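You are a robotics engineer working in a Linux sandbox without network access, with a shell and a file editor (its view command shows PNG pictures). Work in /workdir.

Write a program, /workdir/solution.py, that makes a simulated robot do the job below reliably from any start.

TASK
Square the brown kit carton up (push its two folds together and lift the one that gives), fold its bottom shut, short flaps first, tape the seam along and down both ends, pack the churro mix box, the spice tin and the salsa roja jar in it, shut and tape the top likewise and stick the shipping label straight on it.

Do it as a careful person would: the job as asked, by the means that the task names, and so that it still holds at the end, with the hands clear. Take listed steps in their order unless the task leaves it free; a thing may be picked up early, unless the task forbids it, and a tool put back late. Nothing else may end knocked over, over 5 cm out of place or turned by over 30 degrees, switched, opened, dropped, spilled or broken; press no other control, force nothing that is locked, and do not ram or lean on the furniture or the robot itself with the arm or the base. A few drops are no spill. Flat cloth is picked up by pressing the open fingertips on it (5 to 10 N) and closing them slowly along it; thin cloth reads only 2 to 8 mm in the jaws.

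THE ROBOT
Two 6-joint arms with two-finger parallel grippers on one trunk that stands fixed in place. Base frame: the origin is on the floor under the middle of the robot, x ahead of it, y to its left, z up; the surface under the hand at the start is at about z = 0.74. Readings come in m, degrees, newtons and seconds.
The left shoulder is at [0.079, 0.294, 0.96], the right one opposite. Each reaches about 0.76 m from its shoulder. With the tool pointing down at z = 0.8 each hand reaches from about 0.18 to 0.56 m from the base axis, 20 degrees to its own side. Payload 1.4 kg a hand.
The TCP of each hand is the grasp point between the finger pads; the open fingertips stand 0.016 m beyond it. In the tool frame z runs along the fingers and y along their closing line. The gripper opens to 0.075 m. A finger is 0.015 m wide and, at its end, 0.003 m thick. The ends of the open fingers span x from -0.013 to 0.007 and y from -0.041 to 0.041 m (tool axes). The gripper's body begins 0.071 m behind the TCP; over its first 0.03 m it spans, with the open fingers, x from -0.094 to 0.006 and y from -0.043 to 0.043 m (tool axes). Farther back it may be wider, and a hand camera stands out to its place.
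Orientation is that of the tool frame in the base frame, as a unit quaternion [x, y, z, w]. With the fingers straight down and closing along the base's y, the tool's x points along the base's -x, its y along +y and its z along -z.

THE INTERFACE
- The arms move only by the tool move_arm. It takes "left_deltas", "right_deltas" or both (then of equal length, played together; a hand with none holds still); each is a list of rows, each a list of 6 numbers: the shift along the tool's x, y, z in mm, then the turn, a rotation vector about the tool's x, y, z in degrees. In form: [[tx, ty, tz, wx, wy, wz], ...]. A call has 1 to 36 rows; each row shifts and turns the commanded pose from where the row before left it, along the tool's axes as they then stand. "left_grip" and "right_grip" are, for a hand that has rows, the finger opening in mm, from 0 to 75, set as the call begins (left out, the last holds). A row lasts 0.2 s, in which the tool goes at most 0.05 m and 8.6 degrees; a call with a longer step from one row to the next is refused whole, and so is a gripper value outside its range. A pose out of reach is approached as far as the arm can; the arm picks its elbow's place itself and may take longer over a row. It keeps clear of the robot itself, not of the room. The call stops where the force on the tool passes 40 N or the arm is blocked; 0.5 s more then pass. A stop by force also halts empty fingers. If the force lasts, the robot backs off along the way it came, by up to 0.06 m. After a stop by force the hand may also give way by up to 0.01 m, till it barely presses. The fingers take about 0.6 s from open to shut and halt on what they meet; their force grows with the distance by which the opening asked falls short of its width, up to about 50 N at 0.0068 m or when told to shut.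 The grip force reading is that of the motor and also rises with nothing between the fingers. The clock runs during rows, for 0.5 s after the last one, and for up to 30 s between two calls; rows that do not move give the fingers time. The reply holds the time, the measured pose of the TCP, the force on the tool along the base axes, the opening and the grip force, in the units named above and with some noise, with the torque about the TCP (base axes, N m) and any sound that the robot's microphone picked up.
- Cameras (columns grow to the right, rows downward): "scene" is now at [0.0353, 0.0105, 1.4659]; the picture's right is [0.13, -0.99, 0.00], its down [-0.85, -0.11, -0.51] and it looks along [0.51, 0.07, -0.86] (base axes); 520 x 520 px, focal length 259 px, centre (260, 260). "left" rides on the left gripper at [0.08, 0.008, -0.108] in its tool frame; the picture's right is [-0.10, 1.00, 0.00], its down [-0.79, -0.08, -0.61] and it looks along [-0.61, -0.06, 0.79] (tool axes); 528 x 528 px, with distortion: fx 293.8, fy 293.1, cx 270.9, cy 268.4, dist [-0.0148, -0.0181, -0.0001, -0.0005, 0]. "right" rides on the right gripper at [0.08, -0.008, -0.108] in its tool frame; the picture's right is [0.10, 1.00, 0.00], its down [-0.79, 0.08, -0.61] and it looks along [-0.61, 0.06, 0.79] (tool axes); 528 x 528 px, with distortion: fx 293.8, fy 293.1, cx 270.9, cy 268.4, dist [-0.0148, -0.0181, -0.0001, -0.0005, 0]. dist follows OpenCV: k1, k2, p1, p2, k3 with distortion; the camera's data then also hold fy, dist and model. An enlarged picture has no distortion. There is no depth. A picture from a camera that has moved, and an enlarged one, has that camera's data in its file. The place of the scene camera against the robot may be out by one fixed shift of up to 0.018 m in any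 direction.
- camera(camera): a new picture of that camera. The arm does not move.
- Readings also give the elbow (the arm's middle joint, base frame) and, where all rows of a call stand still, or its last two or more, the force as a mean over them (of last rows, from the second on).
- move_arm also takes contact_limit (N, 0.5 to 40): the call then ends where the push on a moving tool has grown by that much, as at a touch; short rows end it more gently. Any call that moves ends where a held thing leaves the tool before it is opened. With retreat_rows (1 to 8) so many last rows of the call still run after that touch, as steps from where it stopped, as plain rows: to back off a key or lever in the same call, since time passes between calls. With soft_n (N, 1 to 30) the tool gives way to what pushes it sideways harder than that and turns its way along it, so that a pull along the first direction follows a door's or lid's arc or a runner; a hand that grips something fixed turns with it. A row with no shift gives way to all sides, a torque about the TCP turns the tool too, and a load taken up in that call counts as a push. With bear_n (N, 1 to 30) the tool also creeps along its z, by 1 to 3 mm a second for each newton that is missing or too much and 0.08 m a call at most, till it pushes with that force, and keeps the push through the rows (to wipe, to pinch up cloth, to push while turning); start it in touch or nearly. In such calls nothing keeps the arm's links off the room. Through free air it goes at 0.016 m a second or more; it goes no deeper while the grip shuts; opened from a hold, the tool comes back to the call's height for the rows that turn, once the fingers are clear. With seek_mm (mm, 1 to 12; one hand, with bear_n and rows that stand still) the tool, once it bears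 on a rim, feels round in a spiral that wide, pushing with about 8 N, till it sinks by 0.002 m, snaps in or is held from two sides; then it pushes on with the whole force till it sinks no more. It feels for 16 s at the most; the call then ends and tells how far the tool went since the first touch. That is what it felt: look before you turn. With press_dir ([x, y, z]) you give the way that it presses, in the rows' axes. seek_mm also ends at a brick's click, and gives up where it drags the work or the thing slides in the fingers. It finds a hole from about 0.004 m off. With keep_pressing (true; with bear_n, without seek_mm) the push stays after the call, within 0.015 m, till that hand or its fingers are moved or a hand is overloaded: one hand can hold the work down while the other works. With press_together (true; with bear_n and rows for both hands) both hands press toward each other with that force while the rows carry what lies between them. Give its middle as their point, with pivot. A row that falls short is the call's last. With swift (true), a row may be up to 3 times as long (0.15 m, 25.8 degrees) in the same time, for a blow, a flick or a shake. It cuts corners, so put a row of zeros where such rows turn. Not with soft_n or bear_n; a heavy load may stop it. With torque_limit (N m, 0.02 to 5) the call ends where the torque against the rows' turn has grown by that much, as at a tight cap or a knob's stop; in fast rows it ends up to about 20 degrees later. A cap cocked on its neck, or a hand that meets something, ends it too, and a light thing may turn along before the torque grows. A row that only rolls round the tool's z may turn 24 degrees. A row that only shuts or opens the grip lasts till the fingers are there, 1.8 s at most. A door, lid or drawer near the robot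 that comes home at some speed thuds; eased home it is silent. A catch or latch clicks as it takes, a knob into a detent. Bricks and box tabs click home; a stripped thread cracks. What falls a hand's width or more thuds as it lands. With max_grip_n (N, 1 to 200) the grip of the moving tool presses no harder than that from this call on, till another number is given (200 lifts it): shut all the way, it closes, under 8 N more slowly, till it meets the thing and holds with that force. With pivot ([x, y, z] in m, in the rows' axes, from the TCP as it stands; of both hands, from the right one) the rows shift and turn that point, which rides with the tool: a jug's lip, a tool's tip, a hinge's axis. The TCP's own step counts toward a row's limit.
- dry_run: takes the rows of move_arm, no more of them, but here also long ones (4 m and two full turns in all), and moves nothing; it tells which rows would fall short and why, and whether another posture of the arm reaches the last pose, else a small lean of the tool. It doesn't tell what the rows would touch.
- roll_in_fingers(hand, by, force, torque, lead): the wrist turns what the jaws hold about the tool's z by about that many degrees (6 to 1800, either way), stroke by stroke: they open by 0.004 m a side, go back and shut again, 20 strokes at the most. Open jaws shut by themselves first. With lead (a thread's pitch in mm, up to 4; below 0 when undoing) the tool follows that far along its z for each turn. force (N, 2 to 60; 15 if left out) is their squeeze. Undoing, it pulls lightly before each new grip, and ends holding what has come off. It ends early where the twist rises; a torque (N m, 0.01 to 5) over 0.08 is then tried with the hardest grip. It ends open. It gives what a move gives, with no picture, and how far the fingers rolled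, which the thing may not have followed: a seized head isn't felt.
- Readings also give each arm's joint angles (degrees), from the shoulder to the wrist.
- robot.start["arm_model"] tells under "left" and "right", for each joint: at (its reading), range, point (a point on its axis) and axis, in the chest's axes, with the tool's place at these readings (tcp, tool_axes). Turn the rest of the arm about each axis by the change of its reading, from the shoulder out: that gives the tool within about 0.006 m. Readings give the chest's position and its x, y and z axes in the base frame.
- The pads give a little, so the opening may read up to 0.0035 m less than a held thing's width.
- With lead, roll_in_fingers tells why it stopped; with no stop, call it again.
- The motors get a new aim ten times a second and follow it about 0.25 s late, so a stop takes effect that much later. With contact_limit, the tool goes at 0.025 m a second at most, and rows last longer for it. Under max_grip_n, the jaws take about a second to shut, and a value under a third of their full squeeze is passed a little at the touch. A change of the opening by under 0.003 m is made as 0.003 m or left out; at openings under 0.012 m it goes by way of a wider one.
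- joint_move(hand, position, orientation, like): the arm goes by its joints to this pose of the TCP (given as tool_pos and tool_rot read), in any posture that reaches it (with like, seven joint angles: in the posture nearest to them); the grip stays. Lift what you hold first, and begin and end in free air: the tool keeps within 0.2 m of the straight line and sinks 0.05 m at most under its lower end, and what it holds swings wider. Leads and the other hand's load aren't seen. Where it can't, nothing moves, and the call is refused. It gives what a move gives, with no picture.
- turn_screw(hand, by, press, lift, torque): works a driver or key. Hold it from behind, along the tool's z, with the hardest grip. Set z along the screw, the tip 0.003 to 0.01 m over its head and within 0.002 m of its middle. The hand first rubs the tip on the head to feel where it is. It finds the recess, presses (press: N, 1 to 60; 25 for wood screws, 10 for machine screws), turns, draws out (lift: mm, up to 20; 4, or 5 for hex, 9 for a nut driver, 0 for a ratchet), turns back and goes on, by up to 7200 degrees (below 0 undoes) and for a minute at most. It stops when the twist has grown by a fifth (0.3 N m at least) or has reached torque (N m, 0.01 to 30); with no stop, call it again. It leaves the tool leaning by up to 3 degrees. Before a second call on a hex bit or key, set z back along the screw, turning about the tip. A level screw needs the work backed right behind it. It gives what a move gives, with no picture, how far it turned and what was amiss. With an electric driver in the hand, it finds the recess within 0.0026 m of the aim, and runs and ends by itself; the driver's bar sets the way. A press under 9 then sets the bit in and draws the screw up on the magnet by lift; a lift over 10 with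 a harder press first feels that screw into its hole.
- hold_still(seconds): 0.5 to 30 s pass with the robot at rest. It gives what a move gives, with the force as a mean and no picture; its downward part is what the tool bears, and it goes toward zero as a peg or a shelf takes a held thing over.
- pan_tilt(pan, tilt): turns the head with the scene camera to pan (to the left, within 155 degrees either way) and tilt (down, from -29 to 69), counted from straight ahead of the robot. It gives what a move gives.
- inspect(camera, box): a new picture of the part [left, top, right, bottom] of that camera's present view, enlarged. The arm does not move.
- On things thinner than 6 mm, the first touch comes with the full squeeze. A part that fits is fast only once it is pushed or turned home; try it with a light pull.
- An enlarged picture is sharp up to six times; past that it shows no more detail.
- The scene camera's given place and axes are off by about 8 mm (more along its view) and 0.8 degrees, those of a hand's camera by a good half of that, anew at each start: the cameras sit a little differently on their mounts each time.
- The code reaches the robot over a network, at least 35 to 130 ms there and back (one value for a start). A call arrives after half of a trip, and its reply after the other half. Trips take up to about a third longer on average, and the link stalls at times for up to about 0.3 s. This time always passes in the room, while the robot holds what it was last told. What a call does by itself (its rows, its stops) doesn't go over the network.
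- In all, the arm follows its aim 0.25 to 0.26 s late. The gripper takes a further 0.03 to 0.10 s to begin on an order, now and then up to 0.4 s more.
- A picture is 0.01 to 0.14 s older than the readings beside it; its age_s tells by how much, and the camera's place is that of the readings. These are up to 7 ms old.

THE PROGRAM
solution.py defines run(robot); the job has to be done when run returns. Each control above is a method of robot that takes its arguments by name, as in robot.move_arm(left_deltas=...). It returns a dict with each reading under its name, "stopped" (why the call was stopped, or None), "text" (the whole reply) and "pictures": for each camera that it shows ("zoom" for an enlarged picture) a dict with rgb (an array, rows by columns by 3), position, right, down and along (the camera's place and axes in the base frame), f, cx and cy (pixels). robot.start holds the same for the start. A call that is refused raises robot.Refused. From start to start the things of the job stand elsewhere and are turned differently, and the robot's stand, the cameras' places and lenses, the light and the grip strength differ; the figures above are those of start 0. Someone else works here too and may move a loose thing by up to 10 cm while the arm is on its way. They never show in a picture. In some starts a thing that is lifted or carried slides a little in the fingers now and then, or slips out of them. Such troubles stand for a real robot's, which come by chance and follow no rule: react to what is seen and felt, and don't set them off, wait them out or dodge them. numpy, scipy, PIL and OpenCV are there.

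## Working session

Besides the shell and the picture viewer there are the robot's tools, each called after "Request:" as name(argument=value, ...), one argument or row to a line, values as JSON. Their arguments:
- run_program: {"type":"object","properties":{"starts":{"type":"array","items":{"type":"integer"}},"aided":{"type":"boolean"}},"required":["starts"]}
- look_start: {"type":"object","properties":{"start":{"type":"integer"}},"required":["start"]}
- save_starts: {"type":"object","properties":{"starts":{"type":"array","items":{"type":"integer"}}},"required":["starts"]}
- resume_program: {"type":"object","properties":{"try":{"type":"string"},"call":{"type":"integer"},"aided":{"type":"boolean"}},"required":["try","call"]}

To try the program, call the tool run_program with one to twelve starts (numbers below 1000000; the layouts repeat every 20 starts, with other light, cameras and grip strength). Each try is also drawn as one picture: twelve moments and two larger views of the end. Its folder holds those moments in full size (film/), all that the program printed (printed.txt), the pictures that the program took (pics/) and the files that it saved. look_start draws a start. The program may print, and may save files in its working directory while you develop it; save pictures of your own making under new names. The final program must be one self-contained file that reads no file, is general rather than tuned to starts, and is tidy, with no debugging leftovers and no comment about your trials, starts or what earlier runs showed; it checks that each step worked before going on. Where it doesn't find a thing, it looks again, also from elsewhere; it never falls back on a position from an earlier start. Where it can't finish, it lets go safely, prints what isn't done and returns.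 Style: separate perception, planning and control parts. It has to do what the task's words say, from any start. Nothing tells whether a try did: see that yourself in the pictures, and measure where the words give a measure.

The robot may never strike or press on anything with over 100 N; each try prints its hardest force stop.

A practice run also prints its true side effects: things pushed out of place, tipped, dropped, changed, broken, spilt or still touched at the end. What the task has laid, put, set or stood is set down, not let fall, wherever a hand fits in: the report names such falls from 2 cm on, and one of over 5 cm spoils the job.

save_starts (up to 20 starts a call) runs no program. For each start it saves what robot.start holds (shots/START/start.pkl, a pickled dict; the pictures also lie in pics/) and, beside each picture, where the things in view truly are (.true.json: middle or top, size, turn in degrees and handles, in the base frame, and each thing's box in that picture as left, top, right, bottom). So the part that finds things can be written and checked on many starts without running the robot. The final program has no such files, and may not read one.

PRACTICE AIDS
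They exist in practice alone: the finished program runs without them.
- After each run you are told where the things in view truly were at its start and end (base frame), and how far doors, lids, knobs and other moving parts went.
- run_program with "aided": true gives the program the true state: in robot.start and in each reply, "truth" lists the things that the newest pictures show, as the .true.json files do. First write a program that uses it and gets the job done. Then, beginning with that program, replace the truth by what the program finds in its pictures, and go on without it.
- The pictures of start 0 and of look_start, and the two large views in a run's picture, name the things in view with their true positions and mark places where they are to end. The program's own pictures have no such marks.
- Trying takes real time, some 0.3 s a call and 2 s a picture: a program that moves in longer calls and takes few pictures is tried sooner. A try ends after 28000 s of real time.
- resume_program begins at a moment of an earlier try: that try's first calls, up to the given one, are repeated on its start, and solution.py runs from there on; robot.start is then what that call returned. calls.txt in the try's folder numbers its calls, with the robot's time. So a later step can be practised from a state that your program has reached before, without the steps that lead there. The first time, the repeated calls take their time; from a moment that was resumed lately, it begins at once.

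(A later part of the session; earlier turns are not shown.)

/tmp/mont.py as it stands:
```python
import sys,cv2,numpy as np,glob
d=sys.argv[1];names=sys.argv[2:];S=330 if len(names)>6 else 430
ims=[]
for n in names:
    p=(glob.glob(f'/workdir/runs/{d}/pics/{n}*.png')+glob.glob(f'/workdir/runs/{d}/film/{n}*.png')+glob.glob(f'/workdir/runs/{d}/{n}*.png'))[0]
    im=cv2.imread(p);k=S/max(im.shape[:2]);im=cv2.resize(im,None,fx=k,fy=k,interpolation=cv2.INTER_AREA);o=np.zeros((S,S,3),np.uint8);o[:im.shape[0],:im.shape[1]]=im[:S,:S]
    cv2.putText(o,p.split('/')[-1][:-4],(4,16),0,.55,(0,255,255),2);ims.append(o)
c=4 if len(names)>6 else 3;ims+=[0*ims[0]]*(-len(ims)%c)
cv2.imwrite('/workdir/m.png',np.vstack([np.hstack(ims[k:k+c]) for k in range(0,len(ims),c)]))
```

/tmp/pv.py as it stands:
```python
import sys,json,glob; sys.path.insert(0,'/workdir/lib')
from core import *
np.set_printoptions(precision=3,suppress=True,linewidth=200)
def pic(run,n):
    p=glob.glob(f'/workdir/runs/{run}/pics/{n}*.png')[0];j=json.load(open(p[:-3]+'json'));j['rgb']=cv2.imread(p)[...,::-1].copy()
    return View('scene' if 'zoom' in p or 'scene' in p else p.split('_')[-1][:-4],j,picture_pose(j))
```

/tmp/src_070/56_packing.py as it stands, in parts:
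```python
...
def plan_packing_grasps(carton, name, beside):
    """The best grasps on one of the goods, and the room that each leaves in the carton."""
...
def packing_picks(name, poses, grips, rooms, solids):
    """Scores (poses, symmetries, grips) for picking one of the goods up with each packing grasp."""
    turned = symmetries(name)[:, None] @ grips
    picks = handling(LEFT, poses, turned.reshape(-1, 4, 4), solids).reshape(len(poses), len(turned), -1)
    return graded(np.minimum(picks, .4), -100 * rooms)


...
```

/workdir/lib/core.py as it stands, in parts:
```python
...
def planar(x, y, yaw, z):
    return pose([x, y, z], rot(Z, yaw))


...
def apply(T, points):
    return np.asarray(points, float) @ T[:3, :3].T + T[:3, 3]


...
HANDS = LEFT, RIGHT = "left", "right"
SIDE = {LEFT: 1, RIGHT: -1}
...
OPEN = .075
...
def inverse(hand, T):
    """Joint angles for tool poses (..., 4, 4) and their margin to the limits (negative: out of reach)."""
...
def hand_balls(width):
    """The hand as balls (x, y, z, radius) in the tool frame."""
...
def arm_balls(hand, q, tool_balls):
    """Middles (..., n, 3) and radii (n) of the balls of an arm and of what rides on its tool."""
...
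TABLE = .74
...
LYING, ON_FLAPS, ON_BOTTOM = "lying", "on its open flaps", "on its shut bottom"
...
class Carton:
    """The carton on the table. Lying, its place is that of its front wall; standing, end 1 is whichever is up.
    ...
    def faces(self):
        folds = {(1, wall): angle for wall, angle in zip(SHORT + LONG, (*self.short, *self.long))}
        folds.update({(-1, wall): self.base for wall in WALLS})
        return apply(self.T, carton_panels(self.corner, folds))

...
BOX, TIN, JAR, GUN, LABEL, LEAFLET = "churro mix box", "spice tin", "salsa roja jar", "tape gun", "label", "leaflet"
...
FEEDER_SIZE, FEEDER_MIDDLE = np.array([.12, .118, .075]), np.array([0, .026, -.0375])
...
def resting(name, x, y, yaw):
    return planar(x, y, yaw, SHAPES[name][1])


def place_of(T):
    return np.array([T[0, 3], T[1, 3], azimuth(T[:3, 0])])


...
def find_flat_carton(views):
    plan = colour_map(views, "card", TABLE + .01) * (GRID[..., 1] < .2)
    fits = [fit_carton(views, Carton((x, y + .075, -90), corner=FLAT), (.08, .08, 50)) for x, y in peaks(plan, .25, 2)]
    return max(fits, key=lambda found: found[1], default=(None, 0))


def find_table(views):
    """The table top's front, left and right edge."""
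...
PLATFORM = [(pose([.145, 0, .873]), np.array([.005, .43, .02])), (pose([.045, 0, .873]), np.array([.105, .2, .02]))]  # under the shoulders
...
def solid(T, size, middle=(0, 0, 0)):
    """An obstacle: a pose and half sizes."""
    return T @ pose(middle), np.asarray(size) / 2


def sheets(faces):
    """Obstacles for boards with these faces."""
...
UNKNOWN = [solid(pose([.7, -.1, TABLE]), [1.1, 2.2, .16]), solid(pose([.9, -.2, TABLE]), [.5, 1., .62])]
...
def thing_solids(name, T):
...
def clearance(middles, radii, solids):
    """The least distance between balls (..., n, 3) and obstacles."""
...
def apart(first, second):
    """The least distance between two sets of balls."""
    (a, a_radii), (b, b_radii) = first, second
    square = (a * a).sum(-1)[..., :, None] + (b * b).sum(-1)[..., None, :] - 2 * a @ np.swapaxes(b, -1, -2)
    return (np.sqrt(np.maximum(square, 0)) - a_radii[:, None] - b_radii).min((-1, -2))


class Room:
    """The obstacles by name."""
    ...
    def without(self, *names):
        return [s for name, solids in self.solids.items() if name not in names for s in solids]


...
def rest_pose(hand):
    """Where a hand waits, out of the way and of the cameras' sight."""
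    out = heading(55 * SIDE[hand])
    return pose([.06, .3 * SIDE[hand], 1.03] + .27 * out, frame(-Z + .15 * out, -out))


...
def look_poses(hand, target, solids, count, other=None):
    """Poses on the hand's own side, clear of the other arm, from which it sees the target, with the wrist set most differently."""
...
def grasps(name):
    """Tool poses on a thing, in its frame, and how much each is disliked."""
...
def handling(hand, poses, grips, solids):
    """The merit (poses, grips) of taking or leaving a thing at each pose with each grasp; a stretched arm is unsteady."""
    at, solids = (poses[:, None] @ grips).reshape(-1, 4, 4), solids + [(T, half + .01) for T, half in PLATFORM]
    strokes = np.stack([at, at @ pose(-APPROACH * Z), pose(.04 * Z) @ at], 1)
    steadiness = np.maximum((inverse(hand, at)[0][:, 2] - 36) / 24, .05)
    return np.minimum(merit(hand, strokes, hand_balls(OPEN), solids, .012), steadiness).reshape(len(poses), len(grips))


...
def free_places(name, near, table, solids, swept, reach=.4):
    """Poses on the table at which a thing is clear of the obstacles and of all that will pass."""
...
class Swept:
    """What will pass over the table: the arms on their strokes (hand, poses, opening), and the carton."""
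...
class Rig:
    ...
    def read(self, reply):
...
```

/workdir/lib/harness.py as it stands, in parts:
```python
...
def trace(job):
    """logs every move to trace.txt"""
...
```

View /workdir/m.png

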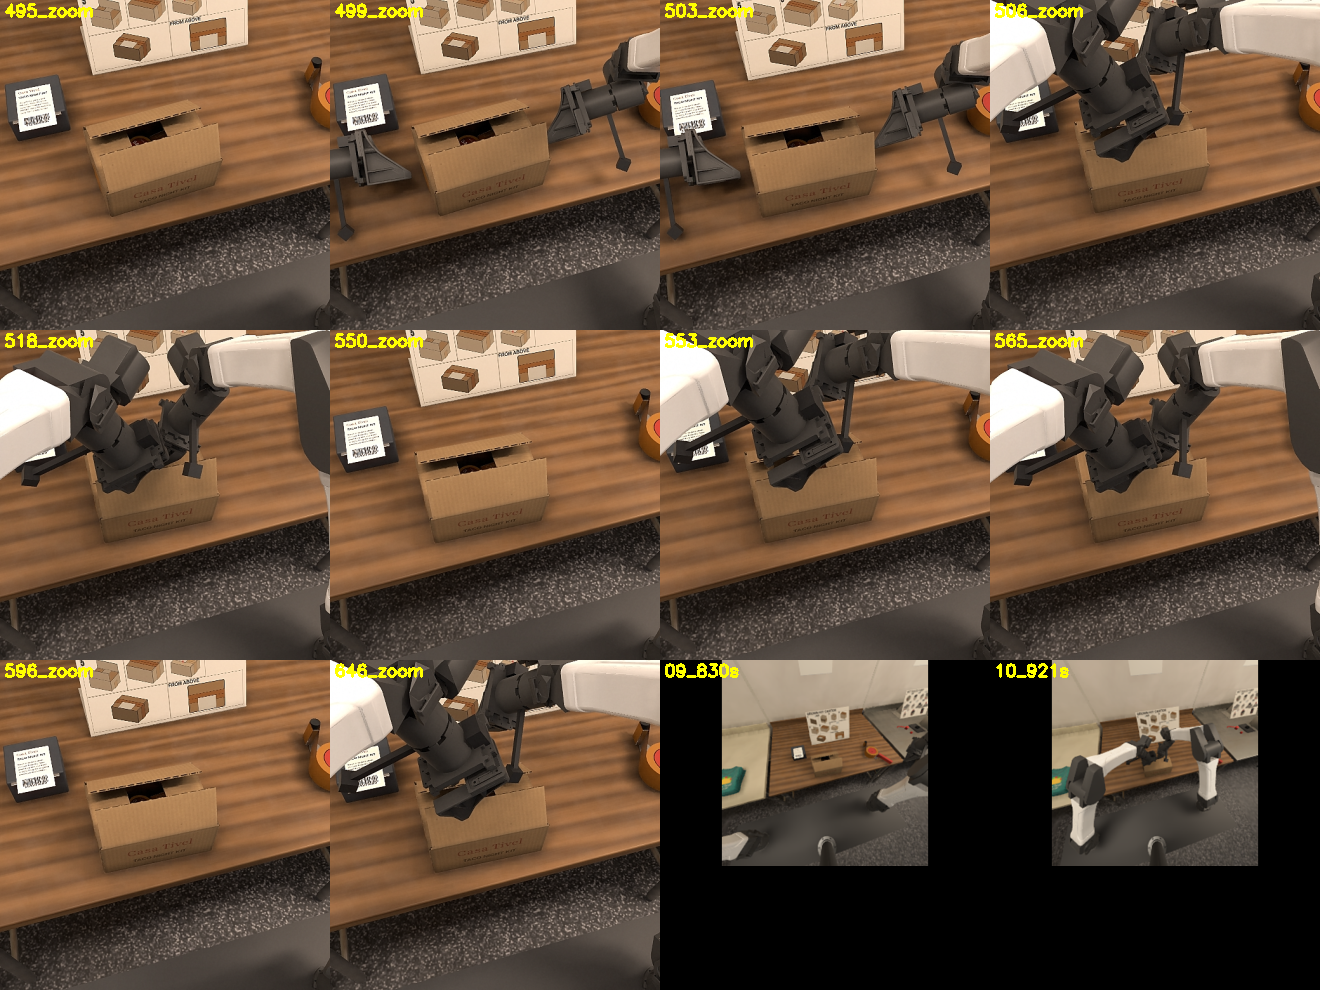

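```bash
cd /workdir; sed -n 1,75p src/54_carton.py; sed -n 1,45p src/10_arm.py; cat dry.py; sed -n 1,24p lib/mock.py | cut -c1-260
```

```text
# ======================================================================================
# Planning: strokes on the carton
# ======================================================================================

SKID = .006  # so far open, the right hand's lower finger rides on the table and the upper one meets the fold
FOLD_TIPS = {LEFT: fingertip(0, -1), RIGHT: fingertip(SKID, 1)}
SQUEEZE, CARTON_WEIGHT = 10., .9


def poses_of(aims):
    return np.array([aim.T for aim in aims])


def fold_aim(carton, hand, style, along, up, force=(0, 0), lean=51):
    """A fingertip at a place in the carton's cross-section."""
    tilt, skew = style
    R = rot(Z, skew) @ rot(X, tilt) @ frame(SIDE[hand] * sin(lean) * X - cos(lean) * Z, -Y)
    return Aim(carton.ground @ placed(R, FOLD_TIPS[hand], np.array([along, 0, up])),
               carton.ground[:3, :3] @ [force[0], 0, force[1]], FOLD_TIPS[hand])


def raising(carton, styles, corner, push, slack=0.):
    """Both hands on the two folds at this corner angle, pushed toward each other."""
    fold = np.array([LENGTH / 2, BOARD]) + (BREADTH + slack) * np.array([cos(corner), sin(corner)])
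    force = push * unit(fold + [LENGTH / 2, 0])
    lean = np.interp(corner, [50, 100], [51, 62])
    return {LEFT: fold_aim(carton, LEFT, styles[LEFT], -LENGTH / 2 - slack, .002, (force[0], -3), lean),
            RIGHT: fold_aim(carton, RIGHT, styles[RIGHT], *fold, -force)}


def skidding(carton, styles, off, up, push=0., press=0.):
    """Both hands beside the folds of the flat carton."""
    return {LEFT: fold_aim(carton, LEFT, styles[LEFT], -LENGTH / 2 - off, .002 + up, (push, -press)),
            RIGHT: fold_aim(carton, RIGHT, styles[RIGHT], LENGTH / 2 + BREADTH + off, .007 + up, (-push, -press))}


def squaring_strokes(carton, styles):
    steps = [skidding(carton, styles, .02, up) for up in (.04, 0)] + [raising(carton, styles, c, 0) for c in (30, 70, 100, 135)]
    return {hand: poses_of([step[hand] for step in steps]) for hand in HANDS}


def plan_squaring(places, table, solids):
    """For each place of the flat carton: each hand's tilt and skew for squaring it there, and a score."""
    styles = {LEFT: [(tilt, skew) for tilt in (0, 10, 20) for skew in (-15, 0, 15)], RIGHT: [(0, skew) for skew in (-25, -12, 0)]}
    origin = Carton((0, 0, 0), corner=FLAT)
    strokes = {hand: np.array([squaring_strokes(origin, dict.fromkeys(HANDS, style))[hand] for style in styles[hand]])
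               for hand in HANDS}
    dislikes = {hand: np.abs(np.array(styles[hand]) - [10 * (hand == LEFT), 0]).sum(1) / 100 for hand in HANDS}
    outline = edge_points(origin.faces())
    for place in places:
        T = planar(*place, 0)
        room = clearance(apply(T, outline), 0, solids[1:])
        if min(apply(T, [[-.14, 0, 0], [.29, 0, 0]])[:, 0]) < table[0] + .04 or room < .001:
            yield None, -9
        else:
            scores = {hand: graded(merit(hand, T @ strokes[hand], hand_balls(0), solids, .005), dislikes[hand]) for hand in HANDS}
            yield ({hand: styles[hand][scores[hand].argmax()] for hand in HANDS},
                   sum(score.max() for score in scores.values()) - 40 * max(.016 - room, 0))


def attitudes(directions, rolls=range(0, 360, 30)):
    return np.array([frame(z, Z + .01 * Y) @ rot(Z, roll) for z in directions for roll in rolls])


def cone(axis, angles):
    """Directions at these angles from an axis."""
    axes = frame(axis, np.array([.3, .5, .8]))
    return [axes @ (sin(a) * heading(b) + cos(a) * Z) for a in angles for b in np.arange(0, 360, min(360, 15 / (sin(a) + .01)))]


def touching(hand, strokes, boards, solids, width=0., spare=0.):
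    """The merit of strokes (n, steps, 4, 4) in which only the tips may touch each step's boards, or come within the spare distance."""
    balls = hand_balls(width)


# ======================================================================================
# The arms: kinematics and shape
# ======================================================================================

HANDS = LEFT, RIGHT = "left", "right"
SIDE = {LEFT: 1, RIGHT: -1}
OTHER = {LEFT: RIGHT, RIGHT: LEFT}
LIMITS = np.array([[-148, 173], [-88, 118], [2, 175], [-88, 88], [2, 178], [-118, 118.]])
STIFFNESS = np.array([80, 80, 80, 10, 10, 10.])  # of the joints, N m / rad
UPPER_ARM, FOREARM, FOREARM_RISE, WRIST, HAND, HAND_OFFSET = .264, .245, .06, .074, .1663, .044
OPEN = .075


def chain(hand, q):
    """Tool pose, joint places and joint axes for joint angles of shape (..., 6)."""
    s = SIDE[hand]
    q1, q2, q3, q4, q5, q6 = np.moveaxis(np.radians(q), -1, 0)[..., None]
    out = np.cos(q1) * X - s * np.sin(q1) * Y
    across = np.cos(q1) * Y + s * np.sin(q1) * X
    base = np.array([.06, .3 * s, .96]) + 0 * out
    shoulder = base + .02 * out
    elbow = shoulder + UPPER_ARM * (np.sin(q2) * out + np.cos(q2) * Z)
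    c, d = np.sin(q2 + q3), -np.cos(q2 + q3)
    cuff = elbow + FOREARM * (c * out - d * Z) + FOREARM_RISE * (d * out + c * Z)
    c, d = np.sin(q2 + q3 + q4), -np.cos(q2 + q3 + q4)
    ahead, under = c * out - d * Z, -d * out - c * Z
    wrist = cuff + WRIST * ahead
    z = ahead * np.sin(q5) - s * across * np.cos(q5)
    x = under * np.cos(q6) - s * np.cross(z, under) * np.sin(q6)
    T = np.zeros(out.shape[:-1] + (4, 4))
    T[..., :3, :] = np.stack([x, np.cross(z, x), z, wrist + HAND * z + HAND_OFFSET * x], -1)
    T[..., 3, 3] = 1
    places = np.stack([base, shoulder, elbow, cuff, wrist, wrist], -2)
    axes = np.stack([-s * Z + 0 * out, across, across, across, -s * under, -s * z], -2)
    return T, places, axes


def forward(hand, q):
    return chain(hand, q)[0]


def inverse(hand, T):
    """Joint angles for tool poses (..., 4, 4) and their margin to the limits (negative: out of reach)."""
import os;os.environ['OMP_NUM_THREADS']=os.environ['OPENBLAS_NUM_THREADS']='1'
import sys;sys.path.insert(0,'/workdir/lib');sys.path.insert(0,'/workdir')
import harness as H,traceback,cv2
cv2.setNumThreads(1)
from mock import *
import solution
H.DRY=True
for s in map(int,sys.argv[1:]):
    d=f'/tmp/dry/start{s}';os.system(f'rm -rf {d}');os.makedirs(d);os.chdir(d)
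    m=Mock(LAY[s]);H.SPY=H.Spy(m);print('==',s)
    try: solution.body(H.SPY)
    except Exception: traceback.print_exc(limit=-3,file=sys.stdout)
    print('== time',round(m.t),'cpu',round(m.compute),'pics',m.pics,'beyond',m.worst[:6],flush=True)
"""kinematic stand-in for dry runs; the carton is drawn where the program believes it to be"""
from core import *
import pickle,time,copy
LAY=pickle.load(open('/workdir/dev/layouts.pkl','rb'))
COLS={BOX:(30,120,110),TIN:(235,115,35),JAR:(150,35,25),LABEL:(245,240,232)}
class Mock:
    class Refused(Exception): pass
    def __init__(s,lay):
        s.l=lay;st=lay['start'];s.t=0;s.cpu=time.process_time();s.job=None;s.pics=0;s.frames=[];s.worst=[]
        s.T={h:pose(st[h+'_tool_pos'],Rotation.from_quat(st[h+'_tool_rot']).as_matrix()) for h in HANDS};s.w={h:OPEN for h in HANDS}
        s.th={n:resting(n,*p) for n,p in lay['things'].items()};s.held={h:None for h in HANDS}
        s.cam=pose([.035,.01,1.466],frame(heading(-15)*cos(57)-Z*sin(57),heading(-105)));s.compute=0
        s.start=dict(s.reply(),pictures={'scene':s.shot(s.cam,259)});s.start['head pan, tilt']=[0,0]
    def tick(s):
        d=time.process_time()-s.cpu;s.t+=d+.1;s.compute+=d
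    def reply(s):
        r=dict(stopped=None,clock=s.t,text='heard: rip')
        for h in HANDS:
            q=inverse(h,s.T[h])[0];q=np.clip(q,*LIMITS.T)
            if s.job and hasattr(s.job,'rig') and s.job.rig.aims[h].force.any(): q=inverse(h,s.job.rig.aims[h].T)[0]-s.job.rig.calibration.offsets[h]
            elif hasattr(s,'held') and s.held[h]: q=inverse(h,s.real(h))[0]
            T=forward(h,q)
            r[h+'_tool_pos']=T[:3,3];r[h+'_tool_rot']=Rotation.from_matrix(T[:3,:3]).as_quat();r[h+'_joint angles']=np.insert(q,2,0);r[h+'_gripper_width']=s.w[h];r[h+'_contact_force']=[0,0,0];r[h+'_moment']=[0,0,0];r[h+'_grasp_force']=0
        s.cpu=time.process_time();return r
```

```bash
cd /workdir; python - <<'EOF'
exec(open('/tmp/pv.py').read())
r='070_start60';V=[pic(r,n) for n in('004','005','006')];t=find_table(V);c=find_flat_carton(V)[0].place;print(t,c)
room=Room();room.solids['unknown']=UNKNOWN
L={h:look_poses(h,apply(planar(*c,TABLE),[.075-.11*SIDE[h],0,0]),room.without(),5) for h in HANDS}
for a,b in zip(*L.values()):
    B=[arm_balls(h,inverse(h,T)[0],hand_balls(OPEN)) for h,T in zip(HANDS,(a,b))]
    print(a[:3,3],inverse(LEFT,a)[0].round(0),b[:3,3],inverse(RIGHT,b)[0].round(0),apart(*B).round(3),clearance(*B[1],PLATFORM).round(3))
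print(inverse(RIGHT,rest_pose(RIGHT)))
print('--- 68')
r='070_start68';V=[pic(r,n) for n in('004','005','006')] if glob.glob(f'runs/{r}/pics/006_zoom*') else [pic(r,n) for n in('002','003','004')];t=find_table(V);print(t)
room=Room();P={BOX:resting(BOX,.586,.197,-1),TIN:resting(TIN,.487,.179,-89),JAR:resting(JAR,.322,.199,0),LABEL:resting(LABEL,.595,-.052,-89)}
for n,T in P.items(): room.solids[n]=thing_solids(n,T)
room.solids['carton']=sheets(Carton((.407,-.037,-90),ON_BOTTOM).faces())
g,d=grasps(BOX)
for ex in ((BOX,),(BOX,TIN),(BOX,TIN,JAR)):
    m=handling(LEFT,P[BOX][None],g,room.without(*ex))[0];print(ex,np.sort(m)[-4:], [inverse(LEFT,P[BOX]@g[k])[0].round(0) for k in np.argsort(m)[-2:]])
EOF
ls runs/070_start68/pics/*.png | xargs -n1 basename | tr '\n' ' '
```

```text
(np.float64(0.21500000000000005), np.float64(0.5000000000000013), np.float64(-0.7499999999999998)) [  0.38   -0.092 -73.101]
[0.33  0.066 0.905] [  39.   -7.  139.   14.   72. -104.] [ 0.23  -0.298  0.992] [ 45. -69. 150.  65. 119. -97.] 0.216 0.044
[ 0.293 -0.046  0.984] [ 69.  28.  73.  71. 109. -66.] [ 0.364 -0.379  0.986] [-19.   2. 100.  70.  68. -89.] 0.133 0.041
[0.328 0.087 0.979] [ 25.   8. 100.  55.  65.  14.] [ 0.308 -0.275  0.919] [ 22. -27. 146.  29. 102. -49.] 0.219 0.041
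[ 0.258 -0.022  0.923] [ 62.   8. 111.  37. 110.  58.] [ 0.303 -0.317  1.01 ] [-14. -13. 110.  66.  75.  -1.] 0.188 0.04
[0.271 0.068 0.905] [ 31. -16. 154.  -1.  73.  87.] [ 0.331 -0.39   0.921] [-49.   5. 132.  50.  46. 103.] 0.339 0.045
(array([-55.   ,   2.325,  89.913,  79.231,  90.   ,   0.   ]), np.float64(8.769023032274788))
--- 68
(np.float64(0.28000000000000014), np.float64(0.2500000000000011), np.float64(-0.955))
('churro mix box',) [0.535 0.756 0.756 1.   ] [array([ 9., 53., 81., 15., 85., 12.]), array([12., 54., 78., 18., 95., 10.])]
('churro mix box', 'spice tin') [0.891 0.891 1.    1.   ] [array([12., 54., 78., 18., 95., 10.]), array([ 13.,  48.,  99., -11.,  98.,   9.])]
('churro mix box', 'spice tin', 'salsa roja jar') [0.891 0.891 1.    1.   ] [array([12., 54., 78., 18., 95., 10.]), array([ 13.,  48.,  99., -11.,  98.,   9.])]
000_left.png 000_right.png 000_scene.png 002_scene.png 004_zoom.png 005_zoom.png 006_zoom.png 009_left.png 010_right.png 012_left.png 013_right.png 015_left.png 016_right.png 019_left.png 020_right.png 022_left.png 023_right.png 028_left.png 039_left.png 043_left.png 054_left.png 058_left.png 068_zoom.png 069_zoom.png 070_zoom.png 071_zoom.png 077_left.png 088_left.png 094_right.png 098_right.png 105_right.png 107_zoom.png 108_zoom.png 109_zoom.png 113_zoom.png 117_zoom.png 120_zoom.png 130_zoom.png 136_zoom.png 142_zoom.png 148_right.png 150_zoom.png 151_zoom.png 152_zoom.png 158_right.png 164_right.png 168_zoom.png 174_zoom.png 179_zoom.png 187_zoom.png 190_zoom.png 198_zoom.png 201_zoom.png 212_zoom.png 216_zoom.png 222_zoom.png 226_zoom.png 253_zoom.png 258_right.png 261_right.png 266_right.png 267_zoom.png 305_right.png 311_right.png 314_zoom.png 315_zoom.png 318_zoom.png 322_zoom.png 327_zoom.png 333_zoom.png 335_zoom.png 341_zoom.png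 344_zoom.png 347_zoom.png 349_zoom.png 351_zoom.png 353_zoom.png 355_zoom.png 360_right.png 364_right.png 371_right.png 
```

```bash
cd /workdir; sed -n 75,125p src/54_carton.py; sed -n 1,70p src/56_packing.py; python /tmp/mont.py 070_start68 004 068 069 107 335 341 ;python - <<'EOF'
exec(open('/tmp/pv.py').read())
t=(.28,.25,-.955)
room=Room();P={BOX:resting(BOX,.586,.197,-1),TIN:resting(TIN,.487,.179,-89),JAR:resting(JAR,.322,.199,0),LABEL:resting(LABEL,.595,-.052,-89)}
for n,T in P.items(): room.solids[n]=thing_solids(n,T)
room.solids['feeder']=[solid(P[LABEL],FEEDER_SIZE,FEEDER_MIDDLE)]
C=Carton((.407,-.037,-90),ON_BOTTOM);room.solids['carton']=sheets(C.faces())
grips,rooms=plan_packing_grasps(C,BOX,[]);print(len(grips),rooms)
for ex in ((BOX,),(BOX,TIN),(BOX,TIN,JAR),(BOX,JAR),(BOX,TIN,JAR,'carton')):
    goals=free_places(BOX,P[BOX][:2,3],t,room.without(*ex,'table'),Swept(cartons=[C]))
    pk=packing_picks(BOX,goals,grips,rooms,room.without(*ex)).max((1,2))
    print(ex,packing_picks(BOX,P[BOX][None],grips,rooms,room.without(*ex)).max(),len(goals),(pk>-9).sum(),[place_of(g) for g in goals[np.argsort(-pk)[:2]]])
EOF
```

```text
    balls = hand_balls(width)
    merits = merit(hand, strokes, balls, solids, .012)
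    away = np.linalg.norm(balls[:, None, :3] - [fingertip(width, finger) for finger in (-1, 1)], axis=-1).min(1)
    body = np.c_[balls[:, :3], balls[:, 3] + np.minimum(.08 * away - .002, .004)][away > .012]
    for k, step in enumerate(boards):
        keep = merits > 0
        middles, radii = arm_balls(hand, inverse(hand, strokes[keep, k])[0], body)
        merits[keep] = np.minimum(merits[keep], (clearance(middles, radii, step) + .005 - spare) / (.008 + spare))
    return merits


def at_tips(axes, points, tip=fingertip()):
    """Tool poses (n, steps, 4, 4) with axes (n, steps or 1, 3, 3) that have the tip at the points (steps, 3)."""
    axes = np.broadcast_to(axes, (len(axes), len(points), 3, 3))
    poses = np.broadcast_to(np.eye(4), axes.shape[:2] + (4, 4)).copy()
    poses[..., :3, :3], poses[..., :3, 3] = axes, points - axes @ tip
    return poses


def approached(strokes, shifts, steps=(0,)):
    """Strokes (n, steps, 4, 4) followed by the poses from which they are begun or to which they are left."""
    extra = strokes[:, steps].copy()
    extra[..., :3, 3] += shifts
    return np.concatenate([strokes, extra], 1)


def graded(merits, dislikes):
    return np.where(merits > 0, merits - dislikes, -9)


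def pick(strokes, merits, dislikes):
    scores = graded(merits, dislikes)
    return strokes[scores.argmax()], scores.max()


def strained(hand, poses, forces):
    """The joint angles that are commanded for the fingertips to exert the forces, and the share of each that they then exert."""
    q = inverse(hand, poses)[0]
    yielding, share = straining(hand, q, fingertip(), forces)
    return q + yielding, share


STRAINED_SLACK = .012  # the robot keeps the commanded postures apart as well, but they need less room


def pick_pair(strokes, scores, balls, enough=.03, forces=None):
    """The best stroke of each hand among those in which the two arms keep apart, step by step."""
    best, bodies = {}, {}
    for hand in HANDS:
        usable = np.flatnonzero(scores[hand] > -9)
        if not len(usable):


# ======================================================================================
# Planning: packing and labelling
# ======================================================================================

FLOOR = 2 * BOARD + .004  # the height at which goods are let go

# The least and the most x, y, yaw, roll and pitch at which each of the goods is let go, in the carton's plan.
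# Only the tin is low enough to lie where the short flaps swing down.
SLOTS = {BOX: ((0, -.042, 178, 0, -4), (0, -.032, 182, 22, 6)),
         TIN: ((.058, .03, 170, -22, -4), (.062, .04, 188, 0, 9)),
         JAR: ((-.018, .026, 150, -22, -6), (-.013, .04, 210, 0, 9))}


def improve(score, values, low, high, rounds=5, count=30):
    """A random search from each row of values on; gives the best values and their scores."""
    random = np.random.default_rng(0)
    for k in range(rounds):
        steps = random.normal(0, .4 * .6 ** k, (len(values), count, len(low))) * np.subtract(high, low)
        steps[:, 0] = 0
        trials = np.clip(values[:, None] + steps, low, high)
        scores = score(trials)
        values = trials[np.arange(len(values)), scores.argmax(1)]
    return values, scores.max(1)


def in_carton(carton, name, values, height):
    """Poses of one of the goods for values (..., 5) as in SLOTS, with its lowest edge at the height."""
    T = np.zeros(values.shape[:-1] + (4, 4))
    T[..., :3, :3] = Rotation.from_euler("ZXY", values[..., 2:].reshape(-1, 3), degrees=True).as_matrix().reshape(T[..., :3, :3].shape)
    T[..., :2, 3], T[..., 2, 3], T[..., 3, 3] = values[..., :2], height + np.abs(T[..., 2, :3]) @ GOODS[name] / 2, 1
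    return carton.ground @ T


def resting_in(name, T):
    """Where in the carton's plan a thing comes to lie that is let go at the pose T."""
    return planar(T[0, 3], T[1, 3] - .025 * T[1, 2], azimuth(T[:3, 0]), 2 * BOARD + GOODS[name][2] / 2)


def packing_room(carton, name, poses, grips, beside):
    """How much room the left hand and the thing have; touching other goods matters less than touching the carton."""
    faces = carton.faces()
    boards = sheets(np.concatenate([faces[:4], faces[5::2]]))
    q, margin = inverse(LEFT, poses @ grips)
    hand = arm_balls(LEFT, q, hand_balls(gripped_width(name) + .008))
    outline = np.unique(SHAPES[name][0].reshape(-1, 3).round(4), axis=0)
    thing = outline @ np.swapaxes(poses[..., :3, :3], -1, -2) + poses[..., None, :3, 3]
    soft = np.minimum(clearance(thing, 0, boards + beside), clearance(*hand, beside))
    return np.minimum(np.minimum(clearance(*hand, boards), soft + .005), (margin - 4) / 300)


def plan_packing_grasps(carton, name, beside):
    """The best grasps on one of the goods, and the room that each leaves in the carton."""
    reach = (GOODS[name][0] - GOODS[name][1]) / 2 * .95
    grips = np.array([pose([x, 0, GOODS[name][2] / 2 - .02 + .016 * cos(lean)], frame(-Z, X) @ rot(Y, lean))
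                      for lean in range(-45, 10, 9) for x in sorted({-reach, 0, reach})])
    low, high = SLOTS[name]
    rooms = improve(lambda v: packing_room(carton, name, in_carton(carton, name, v, FLOOR), grips[:, None], beside),
                    np.tile(np.mean(SLOTS[name], 0), (len(grips), 1)), low, high)[1]
    best = [k for k in np.argsort(-rooms)[:3 if name == JAR else 6] if rooms[k] > min(.004, rooms.max() - .002)]
    return grips[best], rooms[best]


def roominess(carton):
    return min(.006, *(plan_packing_grasps(carton, name, [])[1][0] for name in (BOX, JAR)))


def packing_picks(name, poses, grips, rooms, solids):
    """Scores (poses, symmetries, grips) for picking one of the goods up with each packing grasp."""
1 [0.007]
('churro mix box',) -9.0 546 4 [array([ 0.56,  0.17, 90.  ]), array([  0.56,   0.17, -90.  ])]
('churro mix box', 'spice tin') -9.0 866 178 [array([   0.42,    0.17, -120.  ]), array([0.42, 0.15, 0.  ])]
('churro mix box', 'spice tin', 'salsa roja jar') -9.0 968 240 [array([ 0.36,  0.15, 30.  ]), array([0.36, 0.15, 0.  ])]
('churro mix box', 'salsa roja jar') -9.0 630 52 [array([ 0.36,  0.15, 30.  ]), array([0.36, 0.15, 0.  ])]
('churro mix box', 'spice tin', 'salsa roja jar', 'carton') -9.0 994 370 [array([  0.5 ,   0.15, -30.  ]), array([ 0.5 ,  0.17, 60.  ])]
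```

View /workdir/m.png

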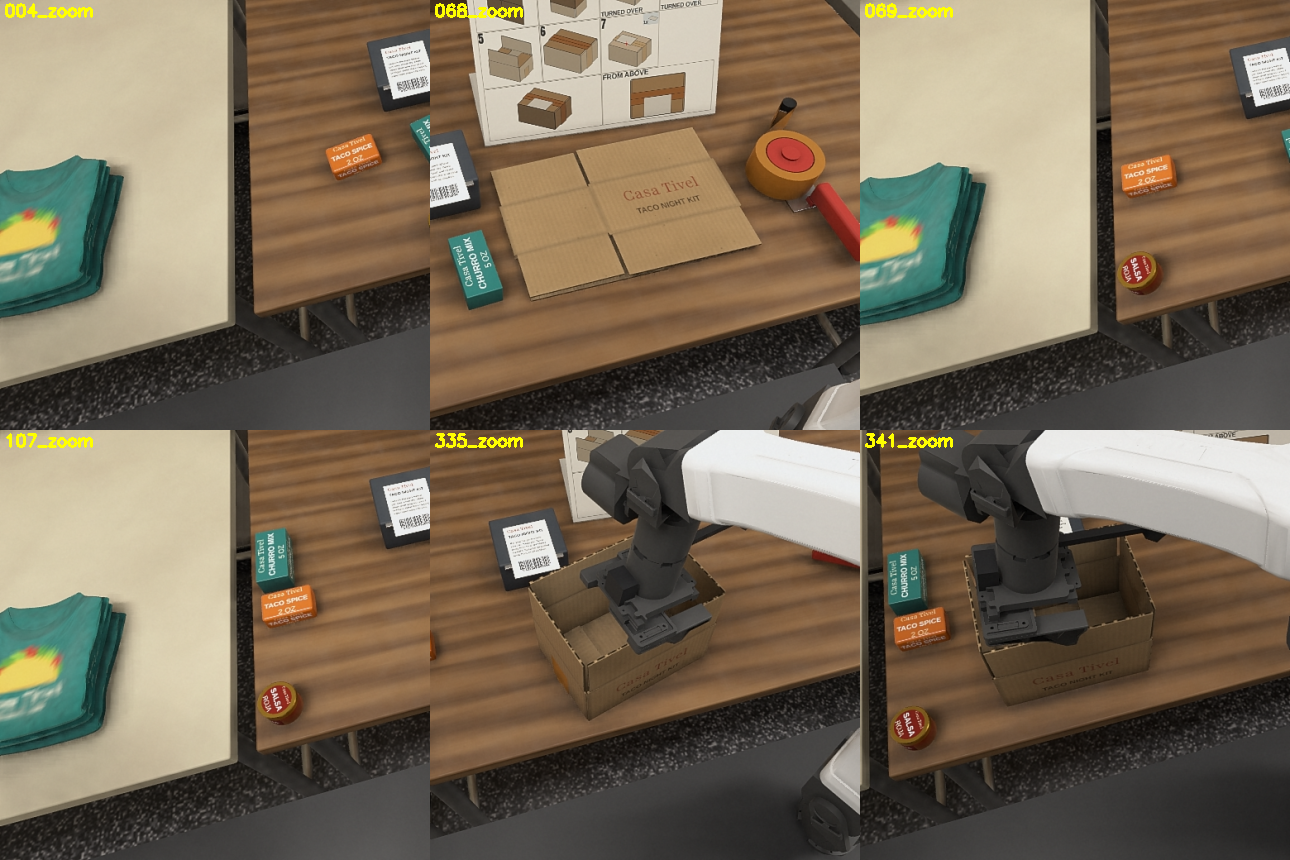

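```bash
cd /workdir; sed -n 125,150p src/54_carton.py; grep -n "long flap" runs/06[0-9]*/log.txt | grep FAIL | cut -c1-150; python - <<'EOF'
import glob,re
# number of fold steps per fold in the aided batches
for d in sorted(glob.glob('/workdir/runs/06[59]_start*')):
    L=[l for l in open(d+'/trace.txt')];out=[];n=0
    for l in L:
        if 'fold/stroke' in l: n+=1
        elif n: out.append(n);n=0
    print(d[-11:],out)
EOF
```

```text
        if not len(usable):
            return None, -9
        poses = strokes[hand][usable]
        q = np.stack([inverse(hand, poses)[0]] + ([strained(hand, poses, forces[hand][usable])[0]] if forces else []), 1)
        middles, radii = arm_balls(hand, q, balls[hand])
        intrusion = (radii - SIDE[hand] * middles[..., 1]).max(-1).mean((1, 2))
        chosen = np.union1d(*(np.argsort(weight * intrusion - scores[hand][usable])[:12] for weight in (0, 25)))
        best[hand], bodies[hand] = usable[chosen], (middles[chosen], radii)
    slack = STRAINED_SLACK * np.arange(1 + bool(forces))
    room = np.array([(apart((middles, bodies[LEFT][1]), bodies[RIGHT]).min(-1) + slack).min(-1) for middles in bodies[LEFT][0]])
    joint = graded(np.minimum(1.5 * room / enough - .5, 1), 1 - (scores[LEFT][best[LEFT], None] + scores[RIGHT][best[RIGHT]]) / 2)
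    chosen = np.unravel_index(joint.argmax(), joint.shape)
    return {hand: strokes[hand][best[hand][k]] for hand, k in zip(HANDS, chosen)}, joint.max()


PAD_SLANTS = [(0, 0)] + [(r * cos(a), r * sin(a)) for r in (7, 14) for a in range(0, 360, 45)]  # up to here the rubber meets a board
BARE_SLANTS = [(r * cos(a), r * sin(a)) for r in (28, 42, 55) for a in range(0, 360, 45)]


def slanted(normal, slants, rolls=range(0, 360, 30)):
    """Tool axes that lean from a board's inward normal by these angles toward the tool's x and y, and how far they lean."""
    leans = np.array([turn([y, -x, 0]) for x, y in slants])
    return (attitudes([normal], rolls)[:, None] @ leans).reshape(-1, 3, 3), np.tile(np.linalg.norm(slants, axis=1), len(rolls))


def sliding_way(flat, goal, solids):
runs/063_start10/log.txt:32:[154 286s] FAIL whole/seal/shut_long_flaps/fold a long flap does not give
runs/063_start13/log.txt:30:[144 279s] FAIL whole/seal/shut_long_flaps/fold the fingers have slipped off a long flap
runs/063_start31/log.txt:34:[159 295s] FAIL whole/seal/shut_long_flaps/fold the fingers have slipped off a long flap
runs/063_start31/log.txt:41:[192 339s] FAIL whole/seal/shut_long_flaps/fold the fingers have slipped off a long flap
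runs/063_start31/log.txt:48:[227 385s] FAIL whole/seal/shut_long_flaps/fold the fingers have slipped off a long flap
runs/063_start31/log.txt:55:[266 435s] FAIL whole/seal/shut_long_flaps/fold a long flap does not give
runs/063_start31/log.txt:60:[298 478s] FAIL whole/seal/shut_long_flaps/fold the fingers have slipped off a long flap
runs/063_start31/log.txt:65:[337 527s] FAIL whole/seal/shut_long_flaps/fold a long flap does not give
runs/063_start38/log.txt:38:[170 375s] FAIL whole/seal/shut_long_flaps/fold the fingers have slipped off a long flap
runs/063_start38/log.txt:45:[205 428s] FAIL whole/seal/shut_long_flaps/fold the fingers have slipped off a long flap
runs/063_start38/log.txt:55:[252 505s] FAIL whole/seal/shut_long_flaps/fold the fingers have slipped off a long flap
runs/065_start22/log.txt:33:[177 292s] FAIL whole/seal/shut_long_flaps/fold a long flap does not give
runs/065_start22/log.txt:94:[416 663s] FAIL whole/seal/shut_long_flaps/fold the fingers have slipped off a long flap
runs/065_start22/log.txt:101:[455 710s] FAIL _run_code/whole/seal/shut_long_flaps the fingers have slipped off a long flap
runs/065_start22/log.txt:107:[496 763s] FAIL _run_code/whole/seal/shut_long_flaps the fingers have slipped off a long flap
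runs/065_start22/log.txt:113:[536 814s] FAIL _run_code/whole/seal/shut_long_flaps the fingers have slipped off a long flap
runs/065_start22/log.txt:119:[575 864s] FAIL _run_code/whole/seal/shut_long_flaps the fingers have slipped off a long flap
runs/065_start22/log.txt:125:[614 915s] FAIL _run_code/whole/seal/shut_long_flaps the fingers have slipped off a long flap
runs/065_start22/log.txt:131:[651 965s] FAIL _run_code/whole/seal/shut_long_flaps the fingers have slipped off a long flap
runs/065_start31/log.txt:32:[152 279s] FAIL whole/seal/shut_long_flaps/fold the fingers have slipped off a long flap
runs/065_start38/log.txt:36:[164 320s] FAIL whole/seal/shut_long_flaps/fold the fingers have slipped off a long flap
runs/065_start38/log.txt:41:[204 373s] FAIL whole/seal/shut_long_flaps/fold a long flap does not give
runs/069_start48/log.txt:43:[198 338s] FAIL whole/seal/shut_long_flaps/fold the fingers have slipped off a long flap
runs/069_start55/log.txt:85:[364 621s] FAIL whole/seal/shut_long_flaps/fold the fingers have slipped off a long flap
065_start19 []
065_start21 [9, 8, 8, 8]
065_start22 [8, 19, 7, 7, 6, 7, 8, 8, 7, 7, 7]
065_start23 [10, 7, 8, 8]
065_start28 [8, 8, 9, 7]
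065_start31 [11, 18, 7, 7, 7, 7, 7]
065_start34 [10, 8, 7, 7]
065_start36 [8, 8, 8, 8]
065_start37 [9, 8, 8, 7]
065_start38 [11, 19, 17, 7, 9, 8]
/065_start5 [10, 7, 8, 7]
/065_start7 [12, 8, 8, 7, 7, 7]
069_start40 [10, 8]
069_start44 [9, 7, 8, 7]
069_start46 [9, 8, 8, 8]
069_start48 [8, 7, 8, 8, 7]
069_start49 [9, 7, 8, 8]
069_start50 [10, 8, 8, 8]
069_start51 [13, 8, 7, 7, 7, 7, 9, 7, 7, 7, 7, 7, 7, 7, 7, 7, 7, 7, 7, 7]
069_start52 [9, 8, 10, 7]
069_start53 [9, 8, 8, 7]
069_start55 [13, 8, 5, 7, 8]
069_start58 [11, 8, 9, 8]
069_start59 [9, 8, 8, 7]
```

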